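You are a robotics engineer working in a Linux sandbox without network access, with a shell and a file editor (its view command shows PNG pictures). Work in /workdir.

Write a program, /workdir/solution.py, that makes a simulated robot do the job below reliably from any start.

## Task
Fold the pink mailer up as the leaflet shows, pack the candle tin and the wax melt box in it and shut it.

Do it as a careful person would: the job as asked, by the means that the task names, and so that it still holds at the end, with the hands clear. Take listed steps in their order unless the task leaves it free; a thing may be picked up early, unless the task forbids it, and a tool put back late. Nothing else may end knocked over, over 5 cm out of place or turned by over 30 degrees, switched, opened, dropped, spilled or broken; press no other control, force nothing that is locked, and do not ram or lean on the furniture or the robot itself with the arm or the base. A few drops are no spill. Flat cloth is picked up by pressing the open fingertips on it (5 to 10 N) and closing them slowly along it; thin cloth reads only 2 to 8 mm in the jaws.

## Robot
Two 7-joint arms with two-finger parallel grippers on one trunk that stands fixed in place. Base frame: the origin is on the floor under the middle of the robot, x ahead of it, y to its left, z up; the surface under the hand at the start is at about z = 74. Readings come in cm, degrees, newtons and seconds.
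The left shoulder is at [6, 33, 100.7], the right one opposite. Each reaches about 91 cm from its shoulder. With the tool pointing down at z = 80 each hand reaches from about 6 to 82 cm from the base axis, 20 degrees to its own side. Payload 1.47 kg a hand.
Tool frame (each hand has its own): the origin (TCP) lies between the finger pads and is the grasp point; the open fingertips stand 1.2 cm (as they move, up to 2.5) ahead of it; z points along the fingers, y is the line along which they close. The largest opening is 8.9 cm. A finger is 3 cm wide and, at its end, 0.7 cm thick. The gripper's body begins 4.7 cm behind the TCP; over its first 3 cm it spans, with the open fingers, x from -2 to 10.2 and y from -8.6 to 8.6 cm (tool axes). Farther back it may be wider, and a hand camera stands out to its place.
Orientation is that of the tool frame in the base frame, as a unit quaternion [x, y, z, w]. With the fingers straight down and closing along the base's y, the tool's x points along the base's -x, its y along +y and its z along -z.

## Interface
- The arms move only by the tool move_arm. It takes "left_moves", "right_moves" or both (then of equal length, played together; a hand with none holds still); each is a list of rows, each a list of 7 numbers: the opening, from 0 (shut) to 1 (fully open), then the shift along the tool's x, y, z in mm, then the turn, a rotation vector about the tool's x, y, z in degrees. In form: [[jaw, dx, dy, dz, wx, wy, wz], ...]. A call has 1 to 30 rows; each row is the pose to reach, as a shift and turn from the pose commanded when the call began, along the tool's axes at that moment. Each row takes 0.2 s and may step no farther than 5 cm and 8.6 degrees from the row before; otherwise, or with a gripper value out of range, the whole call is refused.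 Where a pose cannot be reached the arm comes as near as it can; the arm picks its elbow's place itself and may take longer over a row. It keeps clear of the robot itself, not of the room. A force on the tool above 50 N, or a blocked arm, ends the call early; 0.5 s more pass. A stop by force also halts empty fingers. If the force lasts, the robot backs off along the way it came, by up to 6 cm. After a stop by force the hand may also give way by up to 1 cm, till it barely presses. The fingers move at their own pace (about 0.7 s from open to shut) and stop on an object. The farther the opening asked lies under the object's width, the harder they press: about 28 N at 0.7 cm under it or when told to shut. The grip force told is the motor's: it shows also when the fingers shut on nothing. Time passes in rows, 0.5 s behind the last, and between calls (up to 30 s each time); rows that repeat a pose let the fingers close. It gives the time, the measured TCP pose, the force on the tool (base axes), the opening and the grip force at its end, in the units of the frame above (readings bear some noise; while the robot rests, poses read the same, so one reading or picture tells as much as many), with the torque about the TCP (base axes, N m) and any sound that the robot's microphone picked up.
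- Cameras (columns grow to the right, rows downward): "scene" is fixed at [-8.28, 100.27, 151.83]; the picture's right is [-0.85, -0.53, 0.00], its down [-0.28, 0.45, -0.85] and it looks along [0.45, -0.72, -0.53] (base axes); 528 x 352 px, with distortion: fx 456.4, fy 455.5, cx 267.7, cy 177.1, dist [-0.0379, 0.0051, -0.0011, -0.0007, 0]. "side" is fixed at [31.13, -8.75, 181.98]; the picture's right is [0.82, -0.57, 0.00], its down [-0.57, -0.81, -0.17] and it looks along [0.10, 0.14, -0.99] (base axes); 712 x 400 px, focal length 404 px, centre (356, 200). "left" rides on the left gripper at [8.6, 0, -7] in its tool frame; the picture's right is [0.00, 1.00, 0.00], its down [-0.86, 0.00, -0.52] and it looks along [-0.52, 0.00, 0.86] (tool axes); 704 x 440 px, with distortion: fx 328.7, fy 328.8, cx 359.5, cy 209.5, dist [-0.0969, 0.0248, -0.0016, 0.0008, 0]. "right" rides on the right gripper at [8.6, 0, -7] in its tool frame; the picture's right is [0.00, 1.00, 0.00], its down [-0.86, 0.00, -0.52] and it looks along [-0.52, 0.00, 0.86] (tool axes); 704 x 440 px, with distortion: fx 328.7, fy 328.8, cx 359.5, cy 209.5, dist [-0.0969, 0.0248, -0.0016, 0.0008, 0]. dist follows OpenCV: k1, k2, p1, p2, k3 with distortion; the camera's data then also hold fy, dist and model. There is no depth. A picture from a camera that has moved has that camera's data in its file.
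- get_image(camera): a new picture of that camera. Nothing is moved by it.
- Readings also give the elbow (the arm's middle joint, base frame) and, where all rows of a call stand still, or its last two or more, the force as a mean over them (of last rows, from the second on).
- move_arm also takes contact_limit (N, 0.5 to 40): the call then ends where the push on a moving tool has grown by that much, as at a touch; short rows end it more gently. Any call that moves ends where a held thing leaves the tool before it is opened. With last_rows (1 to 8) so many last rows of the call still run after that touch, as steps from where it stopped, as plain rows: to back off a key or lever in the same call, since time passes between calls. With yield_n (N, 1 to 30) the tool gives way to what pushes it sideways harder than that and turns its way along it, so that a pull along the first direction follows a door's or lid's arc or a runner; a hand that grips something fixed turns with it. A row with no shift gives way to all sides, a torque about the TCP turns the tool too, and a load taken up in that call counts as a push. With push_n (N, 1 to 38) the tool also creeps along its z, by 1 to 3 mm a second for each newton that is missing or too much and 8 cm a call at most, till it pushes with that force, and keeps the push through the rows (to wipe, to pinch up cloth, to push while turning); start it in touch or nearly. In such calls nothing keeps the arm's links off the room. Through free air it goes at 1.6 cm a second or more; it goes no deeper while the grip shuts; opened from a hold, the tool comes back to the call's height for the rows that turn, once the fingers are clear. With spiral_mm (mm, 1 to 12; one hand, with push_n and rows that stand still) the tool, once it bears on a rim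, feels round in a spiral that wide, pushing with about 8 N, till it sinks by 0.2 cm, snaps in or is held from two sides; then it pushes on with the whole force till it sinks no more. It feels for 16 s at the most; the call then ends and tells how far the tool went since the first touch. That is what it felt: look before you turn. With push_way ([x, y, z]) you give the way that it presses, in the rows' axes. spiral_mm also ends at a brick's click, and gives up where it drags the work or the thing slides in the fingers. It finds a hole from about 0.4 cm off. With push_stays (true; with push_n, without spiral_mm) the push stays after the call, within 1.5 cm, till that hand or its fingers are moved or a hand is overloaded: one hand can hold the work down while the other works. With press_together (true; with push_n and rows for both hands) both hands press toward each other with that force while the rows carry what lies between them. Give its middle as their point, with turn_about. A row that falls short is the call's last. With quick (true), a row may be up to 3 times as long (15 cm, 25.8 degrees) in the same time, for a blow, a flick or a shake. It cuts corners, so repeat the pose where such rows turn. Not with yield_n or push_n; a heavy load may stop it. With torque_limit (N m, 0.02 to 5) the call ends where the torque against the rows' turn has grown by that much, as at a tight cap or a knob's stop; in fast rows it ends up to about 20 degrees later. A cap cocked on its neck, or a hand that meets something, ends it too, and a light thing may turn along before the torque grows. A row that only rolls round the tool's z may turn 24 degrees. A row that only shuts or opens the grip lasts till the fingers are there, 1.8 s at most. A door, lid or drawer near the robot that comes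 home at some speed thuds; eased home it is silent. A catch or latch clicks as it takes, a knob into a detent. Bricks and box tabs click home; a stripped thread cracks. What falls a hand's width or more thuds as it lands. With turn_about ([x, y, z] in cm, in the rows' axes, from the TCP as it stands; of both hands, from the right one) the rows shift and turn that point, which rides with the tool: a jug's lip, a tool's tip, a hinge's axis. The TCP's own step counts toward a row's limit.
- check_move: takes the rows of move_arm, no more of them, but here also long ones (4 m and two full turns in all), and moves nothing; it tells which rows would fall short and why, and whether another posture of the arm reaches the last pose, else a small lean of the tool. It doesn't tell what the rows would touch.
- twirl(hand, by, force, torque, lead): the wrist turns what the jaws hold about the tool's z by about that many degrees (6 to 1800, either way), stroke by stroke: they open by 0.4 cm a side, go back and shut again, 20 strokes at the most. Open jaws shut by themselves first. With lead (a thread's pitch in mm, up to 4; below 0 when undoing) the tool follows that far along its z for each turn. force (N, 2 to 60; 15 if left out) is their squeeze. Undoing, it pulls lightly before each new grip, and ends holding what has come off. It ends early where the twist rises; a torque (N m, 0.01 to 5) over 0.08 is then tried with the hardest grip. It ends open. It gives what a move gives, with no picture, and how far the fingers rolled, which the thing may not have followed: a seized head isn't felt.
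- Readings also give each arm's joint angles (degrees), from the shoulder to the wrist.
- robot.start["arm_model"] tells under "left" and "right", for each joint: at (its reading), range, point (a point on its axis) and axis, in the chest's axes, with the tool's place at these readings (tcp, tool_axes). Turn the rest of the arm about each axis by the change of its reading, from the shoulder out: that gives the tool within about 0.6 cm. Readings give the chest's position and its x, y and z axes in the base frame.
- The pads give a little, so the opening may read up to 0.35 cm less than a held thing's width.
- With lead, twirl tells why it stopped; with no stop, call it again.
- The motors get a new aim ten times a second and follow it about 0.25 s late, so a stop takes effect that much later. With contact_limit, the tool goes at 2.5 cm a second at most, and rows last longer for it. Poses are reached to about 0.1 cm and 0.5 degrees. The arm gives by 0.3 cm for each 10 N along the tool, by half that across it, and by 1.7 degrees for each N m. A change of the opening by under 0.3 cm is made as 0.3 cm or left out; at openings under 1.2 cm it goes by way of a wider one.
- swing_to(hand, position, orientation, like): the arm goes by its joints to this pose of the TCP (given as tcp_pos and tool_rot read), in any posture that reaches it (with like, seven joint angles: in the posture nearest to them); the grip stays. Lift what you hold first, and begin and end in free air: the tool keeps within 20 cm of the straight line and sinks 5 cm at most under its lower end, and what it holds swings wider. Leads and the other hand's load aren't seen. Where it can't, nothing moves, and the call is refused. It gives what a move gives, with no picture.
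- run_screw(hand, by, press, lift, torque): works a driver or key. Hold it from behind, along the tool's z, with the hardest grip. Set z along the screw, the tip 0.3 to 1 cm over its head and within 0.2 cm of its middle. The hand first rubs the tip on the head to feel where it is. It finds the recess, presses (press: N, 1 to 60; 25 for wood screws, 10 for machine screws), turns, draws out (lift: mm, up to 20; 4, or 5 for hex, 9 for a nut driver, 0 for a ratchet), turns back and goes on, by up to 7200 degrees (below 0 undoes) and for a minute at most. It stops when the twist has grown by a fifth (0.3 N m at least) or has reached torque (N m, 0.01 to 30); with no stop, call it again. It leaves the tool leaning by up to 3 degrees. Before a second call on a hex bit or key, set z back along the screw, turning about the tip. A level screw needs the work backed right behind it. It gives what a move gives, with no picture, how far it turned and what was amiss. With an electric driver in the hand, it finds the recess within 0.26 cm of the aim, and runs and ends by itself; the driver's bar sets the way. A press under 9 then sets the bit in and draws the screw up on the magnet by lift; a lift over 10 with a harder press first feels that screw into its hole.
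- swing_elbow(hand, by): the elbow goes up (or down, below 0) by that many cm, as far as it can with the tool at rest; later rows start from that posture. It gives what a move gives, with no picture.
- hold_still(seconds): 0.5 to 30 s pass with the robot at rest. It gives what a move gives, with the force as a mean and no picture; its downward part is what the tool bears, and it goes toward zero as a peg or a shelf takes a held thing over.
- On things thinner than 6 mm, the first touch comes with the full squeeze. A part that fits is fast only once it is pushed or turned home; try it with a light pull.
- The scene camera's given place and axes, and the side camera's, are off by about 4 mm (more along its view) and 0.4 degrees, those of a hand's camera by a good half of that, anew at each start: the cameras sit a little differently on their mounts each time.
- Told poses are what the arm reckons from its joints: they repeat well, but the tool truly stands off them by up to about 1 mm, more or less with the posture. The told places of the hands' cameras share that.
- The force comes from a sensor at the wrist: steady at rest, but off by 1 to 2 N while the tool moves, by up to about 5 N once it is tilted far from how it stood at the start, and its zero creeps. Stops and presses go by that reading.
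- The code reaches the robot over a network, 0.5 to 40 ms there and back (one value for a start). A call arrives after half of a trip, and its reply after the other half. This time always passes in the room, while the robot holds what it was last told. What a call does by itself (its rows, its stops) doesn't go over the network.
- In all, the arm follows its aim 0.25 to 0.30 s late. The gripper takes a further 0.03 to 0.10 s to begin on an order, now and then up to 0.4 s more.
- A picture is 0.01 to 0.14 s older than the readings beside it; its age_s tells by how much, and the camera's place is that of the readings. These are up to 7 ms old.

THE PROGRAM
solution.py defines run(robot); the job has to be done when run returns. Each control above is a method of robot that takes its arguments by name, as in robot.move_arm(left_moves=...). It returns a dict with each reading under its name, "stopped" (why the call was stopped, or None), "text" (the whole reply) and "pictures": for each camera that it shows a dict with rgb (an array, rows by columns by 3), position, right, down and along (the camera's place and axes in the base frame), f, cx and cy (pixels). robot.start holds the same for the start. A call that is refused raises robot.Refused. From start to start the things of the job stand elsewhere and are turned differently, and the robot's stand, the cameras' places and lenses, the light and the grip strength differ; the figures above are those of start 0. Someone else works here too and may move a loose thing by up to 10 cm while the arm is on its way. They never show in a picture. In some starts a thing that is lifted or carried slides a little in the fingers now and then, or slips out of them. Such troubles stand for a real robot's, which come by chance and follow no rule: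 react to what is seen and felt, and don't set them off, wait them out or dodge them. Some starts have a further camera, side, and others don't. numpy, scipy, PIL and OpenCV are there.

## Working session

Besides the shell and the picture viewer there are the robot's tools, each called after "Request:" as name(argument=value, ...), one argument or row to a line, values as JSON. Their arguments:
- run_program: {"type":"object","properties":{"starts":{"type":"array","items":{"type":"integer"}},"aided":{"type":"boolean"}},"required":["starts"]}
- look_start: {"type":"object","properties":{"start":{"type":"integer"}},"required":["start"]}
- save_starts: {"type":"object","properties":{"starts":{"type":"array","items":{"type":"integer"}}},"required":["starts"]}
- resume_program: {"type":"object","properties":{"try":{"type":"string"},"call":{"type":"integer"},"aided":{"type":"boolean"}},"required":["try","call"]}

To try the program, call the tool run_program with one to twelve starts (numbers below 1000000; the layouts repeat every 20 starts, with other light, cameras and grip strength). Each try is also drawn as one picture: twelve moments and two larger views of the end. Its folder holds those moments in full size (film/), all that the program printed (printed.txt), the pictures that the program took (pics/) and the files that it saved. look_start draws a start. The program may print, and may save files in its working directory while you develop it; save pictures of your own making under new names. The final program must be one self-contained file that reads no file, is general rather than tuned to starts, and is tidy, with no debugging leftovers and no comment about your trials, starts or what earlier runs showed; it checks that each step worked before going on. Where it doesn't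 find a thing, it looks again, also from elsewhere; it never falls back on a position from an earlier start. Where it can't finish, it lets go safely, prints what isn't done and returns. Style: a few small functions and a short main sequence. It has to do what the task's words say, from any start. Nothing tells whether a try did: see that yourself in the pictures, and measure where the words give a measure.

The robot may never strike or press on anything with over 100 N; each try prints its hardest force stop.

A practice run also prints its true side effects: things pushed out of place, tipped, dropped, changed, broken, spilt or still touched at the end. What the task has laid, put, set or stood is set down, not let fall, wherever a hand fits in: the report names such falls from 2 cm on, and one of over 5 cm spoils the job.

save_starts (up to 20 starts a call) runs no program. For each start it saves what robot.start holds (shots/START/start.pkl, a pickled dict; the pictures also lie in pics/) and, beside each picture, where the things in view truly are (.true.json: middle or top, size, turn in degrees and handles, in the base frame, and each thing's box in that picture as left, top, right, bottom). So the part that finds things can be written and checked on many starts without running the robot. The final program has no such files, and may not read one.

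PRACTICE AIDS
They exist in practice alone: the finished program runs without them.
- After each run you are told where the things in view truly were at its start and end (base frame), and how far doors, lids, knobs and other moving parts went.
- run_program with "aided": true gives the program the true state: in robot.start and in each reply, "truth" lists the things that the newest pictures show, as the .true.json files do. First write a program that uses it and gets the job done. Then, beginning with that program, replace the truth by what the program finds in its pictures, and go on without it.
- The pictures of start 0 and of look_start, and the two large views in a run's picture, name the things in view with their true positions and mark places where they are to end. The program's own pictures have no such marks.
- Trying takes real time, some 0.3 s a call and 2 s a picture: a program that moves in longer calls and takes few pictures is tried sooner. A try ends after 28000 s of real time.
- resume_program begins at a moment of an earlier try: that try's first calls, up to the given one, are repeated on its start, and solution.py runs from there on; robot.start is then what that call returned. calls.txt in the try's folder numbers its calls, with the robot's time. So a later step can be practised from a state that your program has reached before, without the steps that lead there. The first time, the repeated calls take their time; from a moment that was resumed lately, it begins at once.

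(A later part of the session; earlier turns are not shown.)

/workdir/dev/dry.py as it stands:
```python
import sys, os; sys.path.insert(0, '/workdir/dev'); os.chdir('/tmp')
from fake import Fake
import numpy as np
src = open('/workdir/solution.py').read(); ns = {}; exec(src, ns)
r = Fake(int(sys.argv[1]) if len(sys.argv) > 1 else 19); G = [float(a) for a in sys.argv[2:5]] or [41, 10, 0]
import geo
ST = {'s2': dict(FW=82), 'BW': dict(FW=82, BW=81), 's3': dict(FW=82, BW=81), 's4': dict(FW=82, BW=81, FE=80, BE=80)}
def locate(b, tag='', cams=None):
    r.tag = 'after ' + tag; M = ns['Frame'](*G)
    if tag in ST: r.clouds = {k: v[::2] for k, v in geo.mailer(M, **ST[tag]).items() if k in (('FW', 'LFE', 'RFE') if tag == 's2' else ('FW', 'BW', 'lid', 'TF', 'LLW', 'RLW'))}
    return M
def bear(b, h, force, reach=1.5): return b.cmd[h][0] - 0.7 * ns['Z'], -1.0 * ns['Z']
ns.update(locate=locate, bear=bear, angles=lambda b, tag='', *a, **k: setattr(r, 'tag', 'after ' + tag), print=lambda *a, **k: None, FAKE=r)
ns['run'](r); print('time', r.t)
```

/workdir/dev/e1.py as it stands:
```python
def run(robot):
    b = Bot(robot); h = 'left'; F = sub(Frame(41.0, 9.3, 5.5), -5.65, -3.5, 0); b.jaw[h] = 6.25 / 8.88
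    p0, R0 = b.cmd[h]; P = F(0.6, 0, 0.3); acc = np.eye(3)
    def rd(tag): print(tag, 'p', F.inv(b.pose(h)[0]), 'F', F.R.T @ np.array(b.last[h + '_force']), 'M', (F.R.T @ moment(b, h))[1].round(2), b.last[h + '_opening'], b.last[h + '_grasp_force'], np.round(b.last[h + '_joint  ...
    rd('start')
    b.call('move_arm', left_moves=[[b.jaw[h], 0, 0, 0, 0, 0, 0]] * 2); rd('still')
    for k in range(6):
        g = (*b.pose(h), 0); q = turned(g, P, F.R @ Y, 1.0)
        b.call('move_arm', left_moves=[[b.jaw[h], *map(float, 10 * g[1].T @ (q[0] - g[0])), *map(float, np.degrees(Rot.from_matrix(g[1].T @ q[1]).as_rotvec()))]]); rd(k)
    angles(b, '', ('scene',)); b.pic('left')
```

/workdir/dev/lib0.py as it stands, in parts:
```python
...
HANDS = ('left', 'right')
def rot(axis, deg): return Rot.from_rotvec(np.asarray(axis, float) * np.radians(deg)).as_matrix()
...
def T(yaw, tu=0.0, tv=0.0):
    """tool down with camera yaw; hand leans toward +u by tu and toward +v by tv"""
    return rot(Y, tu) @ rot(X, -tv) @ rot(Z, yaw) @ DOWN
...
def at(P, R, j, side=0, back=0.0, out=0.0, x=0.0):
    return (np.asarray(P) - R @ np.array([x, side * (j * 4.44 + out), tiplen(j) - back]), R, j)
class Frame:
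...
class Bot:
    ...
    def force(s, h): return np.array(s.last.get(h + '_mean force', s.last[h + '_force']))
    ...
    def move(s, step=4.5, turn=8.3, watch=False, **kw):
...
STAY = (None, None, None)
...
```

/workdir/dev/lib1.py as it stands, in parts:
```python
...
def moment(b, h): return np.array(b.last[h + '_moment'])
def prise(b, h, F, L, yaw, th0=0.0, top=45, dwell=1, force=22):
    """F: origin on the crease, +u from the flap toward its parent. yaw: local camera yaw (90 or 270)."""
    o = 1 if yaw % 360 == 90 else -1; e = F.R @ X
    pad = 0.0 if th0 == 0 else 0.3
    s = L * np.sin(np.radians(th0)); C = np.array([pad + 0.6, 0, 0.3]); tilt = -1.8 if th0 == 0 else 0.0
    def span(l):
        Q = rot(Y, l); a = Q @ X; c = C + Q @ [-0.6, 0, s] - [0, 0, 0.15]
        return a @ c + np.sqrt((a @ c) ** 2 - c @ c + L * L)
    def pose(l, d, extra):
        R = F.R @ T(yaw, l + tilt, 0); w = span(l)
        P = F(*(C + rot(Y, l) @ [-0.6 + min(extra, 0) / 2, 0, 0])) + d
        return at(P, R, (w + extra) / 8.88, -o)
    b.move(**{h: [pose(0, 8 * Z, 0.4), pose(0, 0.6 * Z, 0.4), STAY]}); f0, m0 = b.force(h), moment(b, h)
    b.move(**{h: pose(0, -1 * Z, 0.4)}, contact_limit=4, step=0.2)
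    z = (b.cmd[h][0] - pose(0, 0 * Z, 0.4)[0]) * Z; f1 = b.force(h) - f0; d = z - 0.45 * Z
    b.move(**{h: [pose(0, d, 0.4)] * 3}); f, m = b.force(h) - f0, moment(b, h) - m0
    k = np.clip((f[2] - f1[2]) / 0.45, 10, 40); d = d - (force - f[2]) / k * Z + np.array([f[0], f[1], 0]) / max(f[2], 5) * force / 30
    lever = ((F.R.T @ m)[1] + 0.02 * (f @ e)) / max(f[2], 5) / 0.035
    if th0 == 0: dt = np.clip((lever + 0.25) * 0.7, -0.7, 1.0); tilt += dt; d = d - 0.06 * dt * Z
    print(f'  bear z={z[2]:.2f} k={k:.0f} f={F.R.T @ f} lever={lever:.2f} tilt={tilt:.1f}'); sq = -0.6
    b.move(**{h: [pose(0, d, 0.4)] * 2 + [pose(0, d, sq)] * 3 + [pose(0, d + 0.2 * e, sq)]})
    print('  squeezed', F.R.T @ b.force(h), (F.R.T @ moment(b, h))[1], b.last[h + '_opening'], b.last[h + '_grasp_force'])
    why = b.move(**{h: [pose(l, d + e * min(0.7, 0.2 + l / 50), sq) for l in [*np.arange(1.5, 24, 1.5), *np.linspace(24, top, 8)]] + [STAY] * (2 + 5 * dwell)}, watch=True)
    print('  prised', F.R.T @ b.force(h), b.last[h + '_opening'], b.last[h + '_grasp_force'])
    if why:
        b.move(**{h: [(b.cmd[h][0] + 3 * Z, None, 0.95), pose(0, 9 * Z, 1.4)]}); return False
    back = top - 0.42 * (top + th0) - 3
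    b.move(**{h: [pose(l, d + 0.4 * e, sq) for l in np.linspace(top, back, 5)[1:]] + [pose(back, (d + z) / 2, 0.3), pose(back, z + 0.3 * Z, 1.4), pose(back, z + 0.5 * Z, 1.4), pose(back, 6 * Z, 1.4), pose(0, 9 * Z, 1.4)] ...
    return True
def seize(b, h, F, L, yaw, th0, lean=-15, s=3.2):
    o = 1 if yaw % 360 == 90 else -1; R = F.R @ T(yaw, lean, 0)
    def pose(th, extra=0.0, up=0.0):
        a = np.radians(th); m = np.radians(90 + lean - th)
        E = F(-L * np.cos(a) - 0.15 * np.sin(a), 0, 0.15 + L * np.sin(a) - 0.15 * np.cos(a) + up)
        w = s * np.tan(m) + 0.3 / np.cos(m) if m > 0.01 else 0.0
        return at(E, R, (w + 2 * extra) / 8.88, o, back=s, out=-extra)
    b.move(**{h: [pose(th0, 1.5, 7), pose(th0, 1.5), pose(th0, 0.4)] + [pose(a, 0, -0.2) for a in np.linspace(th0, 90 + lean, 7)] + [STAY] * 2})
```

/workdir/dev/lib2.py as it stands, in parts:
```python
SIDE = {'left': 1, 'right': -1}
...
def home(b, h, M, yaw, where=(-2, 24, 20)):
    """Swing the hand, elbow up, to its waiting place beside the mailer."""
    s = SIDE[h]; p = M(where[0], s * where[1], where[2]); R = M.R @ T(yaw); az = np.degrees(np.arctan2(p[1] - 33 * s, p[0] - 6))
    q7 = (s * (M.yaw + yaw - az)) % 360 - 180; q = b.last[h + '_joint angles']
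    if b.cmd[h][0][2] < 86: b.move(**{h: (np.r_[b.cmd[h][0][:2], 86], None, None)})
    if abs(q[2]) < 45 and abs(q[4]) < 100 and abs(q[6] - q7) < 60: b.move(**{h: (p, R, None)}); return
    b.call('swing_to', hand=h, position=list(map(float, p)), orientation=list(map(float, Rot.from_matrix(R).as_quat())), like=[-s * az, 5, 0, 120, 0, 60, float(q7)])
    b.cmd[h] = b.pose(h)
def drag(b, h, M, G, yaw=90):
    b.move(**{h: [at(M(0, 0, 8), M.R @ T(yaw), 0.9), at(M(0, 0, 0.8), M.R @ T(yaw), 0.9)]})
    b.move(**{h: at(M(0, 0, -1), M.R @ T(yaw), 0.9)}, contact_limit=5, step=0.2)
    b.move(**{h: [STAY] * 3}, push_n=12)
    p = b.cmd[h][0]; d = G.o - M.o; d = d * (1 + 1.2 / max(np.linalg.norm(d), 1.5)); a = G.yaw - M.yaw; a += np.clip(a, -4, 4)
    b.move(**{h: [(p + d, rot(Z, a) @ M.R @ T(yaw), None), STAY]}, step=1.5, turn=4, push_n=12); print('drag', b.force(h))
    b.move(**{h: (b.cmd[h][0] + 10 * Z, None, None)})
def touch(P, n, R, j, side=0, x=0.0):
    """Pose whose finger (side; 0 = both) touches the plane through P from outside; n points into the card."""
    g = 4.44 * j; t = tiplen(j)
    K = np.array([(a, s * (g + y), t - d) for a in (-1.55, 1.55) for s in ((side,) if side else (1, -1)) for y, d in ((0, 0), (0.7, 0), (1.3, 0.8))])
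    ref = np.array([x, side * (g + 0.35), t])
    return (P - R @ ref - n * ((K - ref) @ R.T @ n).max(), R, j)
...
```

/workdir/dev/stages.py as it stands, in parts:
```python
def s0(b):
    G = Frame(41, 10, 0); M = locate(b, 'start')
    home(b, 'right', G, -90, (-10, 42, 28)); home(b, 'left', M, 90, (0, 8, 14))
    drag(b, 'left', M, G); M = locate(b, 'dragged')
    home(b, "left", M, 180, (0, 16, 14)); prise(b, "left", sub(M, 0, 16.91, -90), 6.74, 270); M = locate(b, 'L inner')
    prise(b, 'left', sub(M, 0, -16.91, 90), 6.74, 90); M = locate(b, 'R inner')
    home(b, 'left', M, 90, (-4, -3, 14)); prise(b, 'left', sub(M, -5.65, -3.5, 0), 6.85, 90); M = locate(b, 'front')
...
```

```bash
cd /workdir
python3 - <<'E'
s=open('dev/lib1.py').read()
old=s[s.index("def prise("):s.index("def seize(")]
new='''def prise(b, h, F, L, yaw, th0=0.0, top=45, dwell=1, force=20):
    """F: origin on the crease, +u from the flap toward its parent. yaw: local camera yaw (90 or 270)."""
    o = 1 if yaw % 360 == 90 else -1; e = F.R @ X
    pad = 0.0 if th0 == 0 else 0.3
    s = L * np.sin(np.radians(th0)); C = np.array([pad + 0.6, 0, 0.3]); tilt = -1.8 if th0 == 0 else 0.0
    def span(l):
        Q = rot(Y, l); a = Q @ X; c = C + Q @ [-0.6, 0, s] - [0, 0, 0.15]
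        return a @ c + np.sqrt((a @ c) ** 2 - c @ c + L * L)
    def pose(l, d, extra):
        R = F.R @ T(yaw, l + tilt, 0); w = span(l); j = (span(0) + extra) / 8.88 if l < 25 else (span(top) + extra) / 8.88
        p = at(F(*(C + rot(Y, l) @ [-0.6, 0, 0])) + d, R, (w + max(extra, -0.2)) / 8.88, -o)[0]
        return (p, R, j)
    b.move(**{h: [pose(0, 8 * Z, 0.4), pose(0, 0.6 * Z, 0.4), STAY]}); f0, m0 = b.force(h), moment(b, h)
    b.move(**{h: pose(0, -1 * Z, 0.4)}, contact_limit=4, step=0.2)
    z = (b.cmd[h][0] - pose(0, 0 * Z, 0.4)[0]) * Z; f1 = b.force(h) - f0; d1 = z - 0.45 * Z
    b.move(**{h: [pose(0, d1, 0.4)] * 3}); f, m = b.force(h) - f0, moment(b, h) - m0
    k = np.clip((f[2] - f1[2]) / 0.45 * 1.15, 12, 40); d = d1 - (force - f[2]) / k * Z + np.array([f[0], f[1], 0]) / max(f[2], 5) * force / 30
    lever = ((F.R.T @ m)[1] + 0.02 * (f @ e)) / max(f[2], 5) / 0.035
    if th0 == 0: dt = np.clip((lever + 0.4) * 0.6, -0.5, 1.0); tilt += dt; d = d - 0.06 * dt * Z
    print(f'  bear z={z[2]:.2f} k={k:.0f} f={F.R.T @ f} lever={lever:.2f} tilt={tilt:.1f}'); sq = -0.55
    b.move(**{h: [pose(0, d1, 0.4), pose(0, d1, -0.1), STAY, pose(0.3, (d + d1) / 2, -0.1), pose(0.6, d, sq), STAY]})
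    print('  squeezed', F.R.T @ b.force(h), (F.R.T @ moment(b, h))[1].round(2), b.last[h + '_opening'], b.last[h + '_grasp_force'])
    why = b.move(**{h: [pose(l, d + e * min(0.7, l / 10, 0.2 + l / 50), sq) for l in [*np.arange(1.5, 24, 1.5), *np.linspace(24, top, 8)]] + [STAY] * (2 + 5 * dwell)}, watch=True)
    print('  prised', F.R.T @ b.force(h), b.last[h + '_opening'], b.last[h + '_grasp_force'])
    if why:
        b.move(**{h: [(b.cmd[h][0] + 3 * Z, None, 0.95), pose(0, 9 * Z, 1.4)]}); return False
    back = top - 0.42 * (top + th0) - 3
    b.move(**{h: [pose(l, d + 0.4 * e, sq) for l in np.linspace(top, back, 5)[1:]] + [pose(back, (d + z) / 2, 0.3), pose(back, z + 0.3 * Z, 1.4), pose(back, z + 0.5 * Z, 1.4), pose(back, 6 * Z, 1.4), pose(0, 9 * Z, 1.4)]})
    return True
'''
open('dev/lib1.py','w').write(s.replace(old,new))
s=open('dev/lib2.py').read()
old=s[s.index("def drag("):s.index("def touch(")]
new='''def drag(b, M, G):
    def both(F, z): return {h: at(F(3, 12 * SIDE[h], z), F.R @ T(180), 0.0) for h in HANDS}
    b.move(**{h: [both(M, 8)[h], both(M, 0.6)[h]] for h in HANDS})
    b.move(**{h: [STAY] * 4 for h in HANDS}, push_n=8); print('down', b.force('left'), b.force('right'))
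    z = {h: b.cmd[h][0][2] - both(M, 0)[h][0][2] for h in HANDS}
    n = int(max(np.linalg.norm(G.o - M.o), abs(G.yaw - M.yaw) * 0.22) / 1.2) + 2
    far = max(np.linalg.norm(both(G, 0)[h][0] - both(M, 0)[h][0]) for h in HANDS)
    way = [Frame(*(M.o + t * (G.o - M.o))[:2], M.yaw + t * (G.yaw - M.yaw)) for t in np.linspace(0, 1 + 0.5 / max(far, 1), n + 1)[1:]]
    b.move(**{h: [both(F, z[h])[h] for F in way] + [STAY] for h in HANDS}, push_n=8); print('drag', b.force('left'), b.force('right'))
    b.move(**{h: (b.cmd[h][0] + 12 * Z, None, None) for h in HANDS})
'''
open('dev/lib2.py','w').write(s.replace(old,new))
s=open('dev/stages.py').read()
old=s[s.index("    home(b, 'right', G, -90, (-10"):s.index('    home(b, "left", M, 180, (0, 16')]
s=s.replace(old,"""    home(b, 'right', M, -180, (3, 16, 14)); home(b, 'left', M, 180, (3, 14, 14))
    drag(b, M, G); home(b, 'right', G, -180, (-4, 42, 28)); M = locate(b, 'dragged')
""")
open('dev/stages.py','w').write(s)
E
cat > dev/mk.sh <<'E'
cd /workdir; (cat dev/lib0.py dev/lib1.py dev/lib2.py; if [ -n "$1" ]; then cat dev/stages.py; echo "STAGES = '$1'"; else cat dev/e1.py; fi) > solution.py
E
sh dev/mk.sh 01; python3 dev/dry.py
```

```text
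   !31 after s1 t=80 hands 3.7 palm2
   !32 after 130 t=83 hands 2.4 palm
   !33 after jam t=84 hands 2.7 palm2
   !34 after held t=93 hands 3.5 palm2
time 94.50000000000006
```

Request:
run_program(
  starts=[19,10],
  aided=true,
)

```text
start 19: the program ran to its end; ended at 107 s after 52 calls; force stops 1, the hardest at 50 N; side effects: none; picture: runs/033_start19/film.png
truly, at the start (base frame, cm): pink mailer middle [42.1, 11.2, 74.1], turned -82.0 degrees; candle tin middle [33.5, -20.5, 75.3], turned -38.0 degrees; pink mailer inside top [42.5, 11.2, 74.3], turned -82.0 degrees; wax melt box middle [53.2, -18.7, 75.0], turned -15.0 degrees; grooved post middle [48.7, -44.0, 80.8], turned -90.0 degrees; lantern roof middle [59.9, -38.0, 76.7], turned -90.0 degrees; grooved post middle [44.2, -44.0, 80.8], turned -90.0 degrees; grooved post middle [39.7, -44.0, 80.8], turned -90.0 degrees; pink mailer left outer wall middle [40.3, 23.8, 74.1], turned to -0.0 degrees (shut 90.0, open 0.0); red pillar candle middle [35.9, -34.0, 77.5], turned 90.0 degrees; pink mailer left wall top middle [39.8, 27.6, 74.1], turned to 0.0 degrees (shut 90.0, open 0.0); pink mailer left back ear middle [49.4, 23.8, 74.1], turned to 0.0 degrees (shut 90.0, open 0.0); pink mailer left front ear middle [31.6, 21.3, 74.1], turned to -0.0 degrees (shut 90.0, open 0.0); pink mailer left inner wall middle [39.2, 31.3, 74.1], turned to 0.0 degrees (shut 90.0, open 0.0); pink mailer back wall middle [51.2, 12.5, 74.1], turned to -0.0 degrees (shut 90.0, open 0.0); post holder middle [41.9, -44.0, 75.2], turned -90.0 degrees
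truly, at the end (base frame, cm): pink mailer middle [42.9, 9.8, 74.1], turned -87.0 degrees; candle tin middle [33.5, -20.5, 75.3], turned -38.0 degrees; pink mailer inside top [43.3, 9.8, 74.3], turned -87.0 degrees; wax melt box middle [53.2, -18.7, 75.0], turned -15.0 degrees; pink mailer left outer wall middle [42.3, 22.6, 74.2], turned to 0.1 degrees (shut 90.0, open 0.0); pink mailer left back ear middle [51.3, 21.7, 74.2], turned to 0.1 degrees (shut 90.0, open 0.0); pink mailer left wall top middle [42.1, 26.3, 74.2], turned to -0.6 degrees (shut 90.0, open 0.0); pink mailer back wall middle [52.0, 10.2, 74.2], turned to 0.0 degrees (shut 90.0, open 0.0); pink mailer front wall middle [33.9, 9.3, 74.2], turned to 0.0 degrees (shut 90.0, open 0.0); pink mailer left inner wall middle [41.9, 29.9, 75.2], turned to 18.8 degrees (shut 90.0, open 0.0); pink mailer left front ear middle [33.4, 20.8, 74.2], turned to 0.0 degrees (shut 90.0, open 0.0); pink mailer right front ear middle [34.6, -2.2, 74.2], turned to 0.3 degrees (shut 90.0, open 0.0); pink mailer left lid wing middle [60.4, 21.4, 74.2], turned to 0.0 degrees (shut 90.0, open 0.0); pink mailer right outer wall middle [43.6, -3.0, 74.2], turned to 0.0 degrees (shut 90.0, open 0.0); pink mailer lid middle [60.9, 10.7, 74.2], turned to -0.0 degrees (shut 90.0, open 0.0); pink mailer right wall top middle [43.8, -6.8, 74.2], turned to -0.1 degrees (shut 90.0, open 0.0)
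truly, parts that move: pink mailer left outer wall turns from 90 (shut) to 0 (open) degrees: -0 at the start, -0.1 to 0.1 on the way, 0.1 at the end; pink mailer left wall top turns from 90 (shut) to 0 (open) degrees: 0 at the start, -0.6 to 1.7 on the way, -0.6 at the end; pink mailer left back ear turns from 90 (shut) to 0 (open) degrees: 0 at the start, 0 to 0.1 on the way, 0.1 at the end; pink mailer left front ear turns from 90 (shut) to 0 (open) degrees: -0 at the start, -0 to 0.1 on the way, 0 at the end; pink mailer left inner wall turns from 90 (shut) to 0 (open) degrees: 0 at the start, 0 to 43.5 on the way, 18.8 at the end; pink mailer back wall turns from 90 (shut) to 0 (open) degrees: -0 at the start, -0 to -0 on the way, 0 at the end; pink mailer right wall top turns from 90 (shut) to 0 (open) degrees: 0 at the start, -0.7 to 1.3 on the way, -0.1 at the end; pink mailer right outer wall turns from 90 (shut) to 0 (open) degrees: -0 at the start, -0.1 to 0.1 on the way, 0 at the end
[1] start t=0.0 [42.1, 11.2, 74.1] -82.0 0  FL [0. 0. 0.] FR [0. 0. 0.]
down [-2.33  0.89  6.57] [-2.31 -1.84  6.75]
drag [-1.2  3.4  7.7] [2.5 1.4 6.9]
[9] dragged t=16.8 [41.4, 10.2, 74.2] -87.0 0  FL [ 0.3  0.2 -0.1] FR [0.1 0.3 0. ]
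  bear z=0.02 k=25 f=[ 0.81 -4.55 10.63] lever=-0.08 tilt=-1.6
  squeezed [-6.36 -1.2  15.3 ] -0.42 6.59 16.4
  prised [-5.93 -0.22 19.59] 6.16 11.8
[17] L inner t=33.4 [41.4, 9.7, 74.2] -87.0 0 LIW=18.9 FL [ 0.1  0.1 -0.4] FR [-0.2  0.2 -0.2]
  bear z=0.02 k=13 f=[0.63 1.54 6.05] lever=-1.08 tilt=-2.2
  squeezed [ 0.91  2.05 20.8 ] -0.39 6.43 9.3
  prised [-6.97 -2.99 21.  ] 6.21 12.2
[24] R inner t=51.4 [41.2, 9.5, 74.2] -87.0 0 RIW=14.8 FL [ 0.3  0.3 -0.3] FR [-0.1  0.3 -0.2]
  bear z=-0.04 k=20 f=[0.03 0.73 9.32] lever=-0.01 tilt=-1.6
  # 30 stopped in row 6 (left hand): the force on the tool passed its limit at 50 N (the readings are from after the stop); 
  squeezed [-2.54  1.22  6.5 ] -0.17 5.47 0.1
  prised [-1.08  0.94  1.48] 6.08 0.1
[33] front t=70.6 [43.0, 9.7, 74.2] -87.0 0 RIW=15.5 FL [ 0.1  0.3 -0.3] FR [-0.1  0.2 -0.3]
== stage 0 ends at call 33
[34] s1 t=70.6 [43.0, 9.7, 74.2] -87.0 0 RIW=15.5 FL [ 0.1  0.3 -0.3] FR [-0.1  0.2 -0.3]
hold left [ 1.2 -0.7 12.5]
[43] 130 t=89.8 [43.0, 9.7, 74.1] -87.0 0 LIW=18.8 FL [ 0.7 -0.4 12.8] FR [ 0.1  0.2 -0.1]
[45] jam t=93.6 [43.0, 9.7, 74.1] -87.0 0 LIW=18.8 FL [ 1.3 -0.5 13. ] FR [-0.2  0.   0. ]
[48] held t=102.1 [43.0, 9.7, 74.1] -87.0 0 LIW=18.8 FL [ 1.15 -0.58 12.67] FR [-0.17  0.32 -0.01]
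[52] FW t=106.5 [42.9, 9.8, 74.1] -87.0 0 LIW=18.8 FL [1.1 0.7 0.4] FR [ 0.2  0.4 -0.3]
== stage 1 ends at call 52

start 10: the program ran to its end; ended at 100 s after 52 calls; force stops 0; side effects: none; picture: runs/033_start10/film.png
truly, at the start (base frame, cm): pink mailer middle [44.6, 2.1, 74.1], turned -94.0 degrees; candle tin middle [60.6, -27.4, 75.3], turned 86.0 degrees; pink mailer inside top [45.0, 2.1, 74.3], turned -94.0 degrees; wax melt box middle [62.7, -16.9, 75.0], turned -20.0 degrees; pink mailer left outer wall middle [45.5, 14.9, 74.1], turned to -0.0 degrees (shut 90.0, open 0.0); pink mailer left wall top middle [45.8, 18.7, 74.1], turned to 0.0 degrees (shut 90.0, open 0.0); pink mailer left front ear middle [36.5, 14.3, 74.1], turned to -0.0 degrees (shut 90.0, open 0.0); pink mailer left inner wall middle [46.0, 22.4, 74.1], turned to 0.0 degrees (shut 90.0, open 0.0); pink mailer left back ear middle [54.3, 13.0, 74.1], turned to 0.0 degrees (shut 90.0, open 0.0); grooved post middle [53.6, -59.0, 80.8], turned -90.0 degrees; grooved post middle [49.1, -59.0, 80.8], turned -90.0 degrees; lantern roof middle [64.9, -53.0, 76.7], turned -90.0 degrees; pink mailer front wall middle [35.5, 2.8, 74.1], turned to 0.0 degrees (shut 90.0, open 0.0); pink mailer right inner wall middle [43.1, -18.1, 74.1], turned to 0.0 degrees (shut 90.0, open 0.0); grooved post middle [44.6, -59.0, 80.8], turned -90.0 degrees; pink mailer back wall middle [53.7, 1.5, 74.1], turned to -0.0 degrees (shut 90.0, open 0.0)
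truly, at the end (base frame, cm): pink mailer middle [43.6, 8.5, 74.1], turned -91.0 degrees; candle tin middle [60.6, -27.4, 75.3], turned 86.0 degrees; pink mailer inside top [44.0, 8.5, 74.3], turned -91.0 degrees; wax melt box middle [62.7, -16.9, 75.0], turned -20.0 degrees; pink mailer left outer wall middle [43.8, 21.3, 74.2], turned to 0.1 degrees (shut 90.0, open 0.0); pink mailer left back ear middle [52.7, 19.9, 74.2], turned to 0.2 degrees (shut 90.0, open 0.0); pink mailer left wall top middle [43.8, 25.1, 74.2], turned to -0.6 degrees (shut 90.0, open 0.0); pink mailer back wall middle [52.7, 8.4, 74.2], turned to 0.0 degrees (shut 90.0, open 0.0); pink mailer left inner wall middle [43.9, 28.7, 75.1], turned to 17.1 degrees (shut 90.0, open 0.0); pink mailer front wall middle [34.5, 8.7, 74.2], turned to 0.0 degrees (shut 90.0, open 0.0); pink mailer left front ear middle [34.8, 20.2, 74.2], turned to 0.0 degrees (shut 90.0, open 0.0); pink mailer right front ear middle [34.4, -2.8, 74.2], turned to 0.4 degrees (shut 90.0, open 0.0); pink mailer left lid wing middle [61.8, 19.0, 74.2], turned to 0.1 degrees (shut 90.0, open 0.0); pink mailer right outer wall middle [43.4, -4.3, 74.2], turned to 0.1 degrees (shut 90.0, open 0.0); pink mailer lid middle [61.6, 8.2, 74.2], turned to -0.0 degrees (shut 90.0, open 0.0); pink mailer right wall top middle [43.3, -8.1, 74.2], turned to -0.4 degrees (shut 90.0, open 0.0)
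truly, parts that move: pink mailer left outer wall turns from 90 (shut) to 0 (open) degrees: -0 at the start, -0.1 to 0.3 on the way, 0.1 at the end; pink mailer left wall top turns from 90 (shut) to 0 (open) degrees: 0 at the start, -0.8 to 1.3 on the way, -0.6 at the end; pink mailer left front ear turns from 90 (shut) to 0 (open) degrees: -0 at the start, -0 to -0 on the way, 0 at the end; pink mailer left inner wall turns from 90 (shut) to 0 (open) degrees: 0 at the start, 0 to 42.7 on the way, 17.1 at the end; pink mailer left back ear turns from 90 (shut) to 0 (open) degrees: 0 at the start, 0 to 0.2 on the way, 0.2 at the end; pink mailer front wall turns from 90 (shut) to 0 (open) degrees: 0 at the start, 0 to 0.1 on the way, 0 at the end; pink mailer right inner wall turns from 90 (shut) to 0 (open) degrees: 0 at the start, 0 to 42.9 on the way, 14.8 at the end; pink mailer back wall turns from 90 (shut) to 0 (open) degrees: -0 at the start, -0.1 to -0 on the way, 0 at the end
[1] start t=0.0 [44.6, 2.1, 74.1] -94.0 0  FL [0. 0. 0.] FR [0. 0. 0.]
down [-2.24  1.32  6.25] [-1.31 -0.82  4.28]
drag [ 2.2 -2.   6. ] [ 1.1 -2.5  8. ]
[9] dragged t=17.3 [42.1, 8.5, 74.2] -92.0 0  FL [0.1 0.1 0.2] FR [0.1 0.3 0.1]
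  bear z=-0.05 k=20 f=[-0.34 -1.44  8.93] lever=0.13 tilt=-1.5
  squeezed [-3.5 -3.3 20. ] -0.37 6.61 10.7
  prised [-6.83  1.39 20.05] 6.33 13.4
[17] L inner t=33.4 [42.1, 8.0, 74.2] -91.0 0 LIW=17.1 LWT=-0.8 FL [0.1 0.  0.1] FR [-0.2  0.1  0. ]
  bear z=-0.08 k=13 f=[1.6  0.64 6.43] lever=-0.83 tilt=-2.1
  squeezed [ 1.33  3.43 20.4 ] -0.65 6.52 10.1
  prised [-7.77 -2.35 19.92] 6.41 13.8
[24] R inner t=50.6 [41.9, 8.3, 74.2] -91.0 0 RIW=14.2 FL [0.2 0.4 0. ] FR [ 0.2  0.2 -0.2]
  bear z=-0.09 k=13 f=[1.05 1.53 6.74] lever=-1.35 tilt=-2.3
  squeezed [-6.63  1.67 23.2 ] -0.31 7.11 17.3
  # 31 stopped in row 14 (left hand): the held thing left the tool; 
  prised [-1.51  0.27  2.9 ] 6.41 0.0
[33] front t=65.8 [43.6, 8.5, 74.2] -91.0 0 LIW=17.1 RIW=14.8 FL [0.  0.  0.1] FR [0.2 0.2 0.2]
== stage 0 ends at call 33
[34] s1 t=65.8 [43.6, 8.5, 74.2] -91.0 0 LIW=17.1 RIW=14.8 FL [0.  0.  0.1] FR [0.2 0.2 0.2]
hold left [ 0.4 -0.6 12.2]
[43] 130 t=84.0 [43.6, 8.5, 74.1] -91.0 0 LIW=17.1 FL [ 0.5 -0.7 12.1] FR [ 0.3  0.1 -0.1]
[45] jam t=87.0 [43.6, 8.5, 74.1] -91.0 0 LIW=17.1 FL [ 0.4 -0.5 11.8] FR [0.4 0.  0.1]
[48] held t=95.4 [43.6, 8.5, 74.1] -91.0 0 LIW=17.1 FL [ 0.25 -0.58 12.02] FR [ 0.14  0.06 -0.01]
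[52] FW t=99.5 [43.6, 8.5, 74.1] -91.0 0 LIW=17.1 FL [-0.2 -0.1  0.3] FR [ 0.   0.1 -0.1]
== stage 1 ends at call 52
```

```bash
cd /workdir; for d in runs/033*; do echo $d; cut -c1-150 $d/printed.txt | head -24; done
```

```text
runs/033_start10
[1] start t=0.0 [44.6, 2.1, 74.1] -94.0 0  FL [0. 0. 0.] FR [0. 0. 0.]
down [-2.24  1.32  6.25] [-1.31 -0.82  4.28]
drag [ 2.2 -2.   6. ] [ 1.1 -2.5  8. ]
[9] dragged t=17.3 [42.1, 8.5, 74.2] -92.0 0  FL [0.1 0.1 0.2] FR [0.1 0.3 0.1]
  bear z=-0.05 k=20 f=[-0.34 -1.44  8.93] lever=0.13 tilt=-1.5
  squeezed [-3.5 -3.3 20. ] -0.37 6.61 10.7
  prised [-6.83  1.39 20.05] 6.33 13.4
[17] L inner t=33.4 [42.1, 8.0, 74.2] -91.0 0 LIW=17.1 LWT=-0.8 FL [0.1 0.  0.1] FR [-0.2  0.1  0. ]
  bear z=-0.08 k=13 f=[1.6  0.64 6.43] lever=-0.83 tilt=-2.1
  squeezed [ 1.33  3.43 20.4 ] -0.65 6.52 10.1
  prised [-7.77 -2.35 19.92] 6.41 13.8
[24] R inner t=50.6 [41.9, 8.3, 74.2] -91.0 0 RIW=14.2 FL [0.2 0.4 0. ] FR [ 0.2  0.2 -0.2]
  bear z=-0.09 k=13 f=[1.05 1.53 6.74] lever=-1.35 tilt=-2.3
  squeezed [-6.63  1.67 23.2 ] -0.31 7.11 17.3
  # 31 stopped in row 14 (left hand): the held thing left the tool; 
  prised [-1.51  0.27  2.9 ] 6.41 0.0
[33] front t=65.8 [43.6, 8.5, 74.2] -91.0 0 LIW=17.1 RIW=14.8 FL [0.  0.  0.1] FR [0.2 0.2 0.2]
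== stage 0 ends at call 33
[34] s1 t=65.8 [43.6, 8.5, 74.2] -91.0 0 LIW=17.1 RIW=14.8 FL [0.  0.  0.1] FR [0.2 0.2 0.2]
hold left [ 0.4 -0.6 12.2]
[43] 130 t=84.0 [43.6, 8.5, 74.1] -91.0 0 LIW=17.1 FL [ 0.5 -0.7 12.1] FR [ 0.3  0.1 -0.1]
[45] jam t=87.0 [43.6, 8.5, 74.1] -91.0 0 LIW=17.1 FL [ 0.4 -0.5 11.8] FR [0.4 0.  0.1]
[48] held t=95.4 [43.6, 8.5, 74.1] -91.0 0 LIW=17.1 FL [ 0.25 -0.58 12.02] FR [ 0.14  0.06 -0.01]
[52] FW t=99.5 [43.6, 8.5, 74.1] -91.0 0 LIW=17.1 FL [-0.2 -0.1  0.3] FR [ 0.   0.1 -0.1]
runs/033_start19
[1] start t=0.0 [42.1, 11.2, 74.1] -82.0 0  FL [0. 0. 0.] FR [0. 0. 0.]
down [-2.33  0.89  6.57] [-2.31 -1.84  6.75]
drag [-1.2  3.4  7.7] [2.5 1.4 6.9]
[9] dragged t=16.8 [41.4, 10.2, 74.2] -87.0 0  FL [ 0.3  0.2 -0.1] FR [0.1 0.3 0. ]
  bear z=0.02 k=25 f=[ 0.81 -4.55 10.63] lever=-0.08 tilt=-1.6
  squeezed [-6.36 -1.2  15.3 ] -0.42 6.59 16.4
  prised [-5.93 -0.22 19.59] 6.16 11.8
[17] L inner t=33.4 [41.4, 9.7, 74.2] -87.0 0 LIW=18.9 FL [ 0.1  0.1 -0.4] FR [-0.2  0.2 -0.2]
  bear z=0.02 k=13 f=[0.63 1.54 6.05] lever=-1.08 tilt=-2.2
  squeezed [ 0.91  2.05 20.8 ] -0.39 6.43 9.3
  prised [-6.97 -2.99 21.  ] 6.21 12.2
[24] R inner t=51.4 [41.2, 9.5, 74.2] -87.0 0 RIW=14.8 FL [ 0.3  0.3 -0.3] FR [-0.1  0.3 -0.2]
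  bear z=-0.04 k=20 f=[0.03 0.73 9.32] lever=-0.01 tilt=-1.6
  # 30 stopped in row 6 (left hand): the force on the tool passed its limit at 50 N (the readings are from after the stop); 
  squeezed [-2.54  1.22  6.5 ] -0.17 5.47 0.1
  prised [-1.08  0.94  1.48] 6.08 0.1
[33] front t=70.6 [43.0, 9.7, 74.2] -87.0 0 RIW=15.5 FL [ 0.1  0.3 -0.3] FR [-0.1  0.2 -0.3]
== stage 0 ends at call 33
[34] s1 t=70.6 [43.0, 9.7, 74.2] -87.0 0 RIW=15.5 FL [ 0.1  0.3 -0.3] FR [-0.1  0.2 -0.3]
hold left [ 1.2 -0.7 12.5]
[43] 130 t=89.8 [43.0, 9.7, 74.1] -87.0 0 LIW=18.8 FL [ 0.7 -0.4 12.8] FR [ 0.1  0.2 -0.1]
[45] jam t=93.6 [43.0, 9.7, 74.1] -87.0 0 LIW=18.8 FL [ 1.3 -0.5 13. ] FR [-0.2  0.   0. ]
[48] held t=102.1 [43.0, 9.7, 74.1] -87.0 0 LIW=18.8 FL [ 1.15 -0.58 12.67] FR [-0.17  0.32 -0.01]
[52] FW t=106.5 [42.9, 9.8, 74.1] -87.0 0 LIW=18.8 FL [1.1 0.7 0.4] FR [ 0.2  0.4 -0.3]
```

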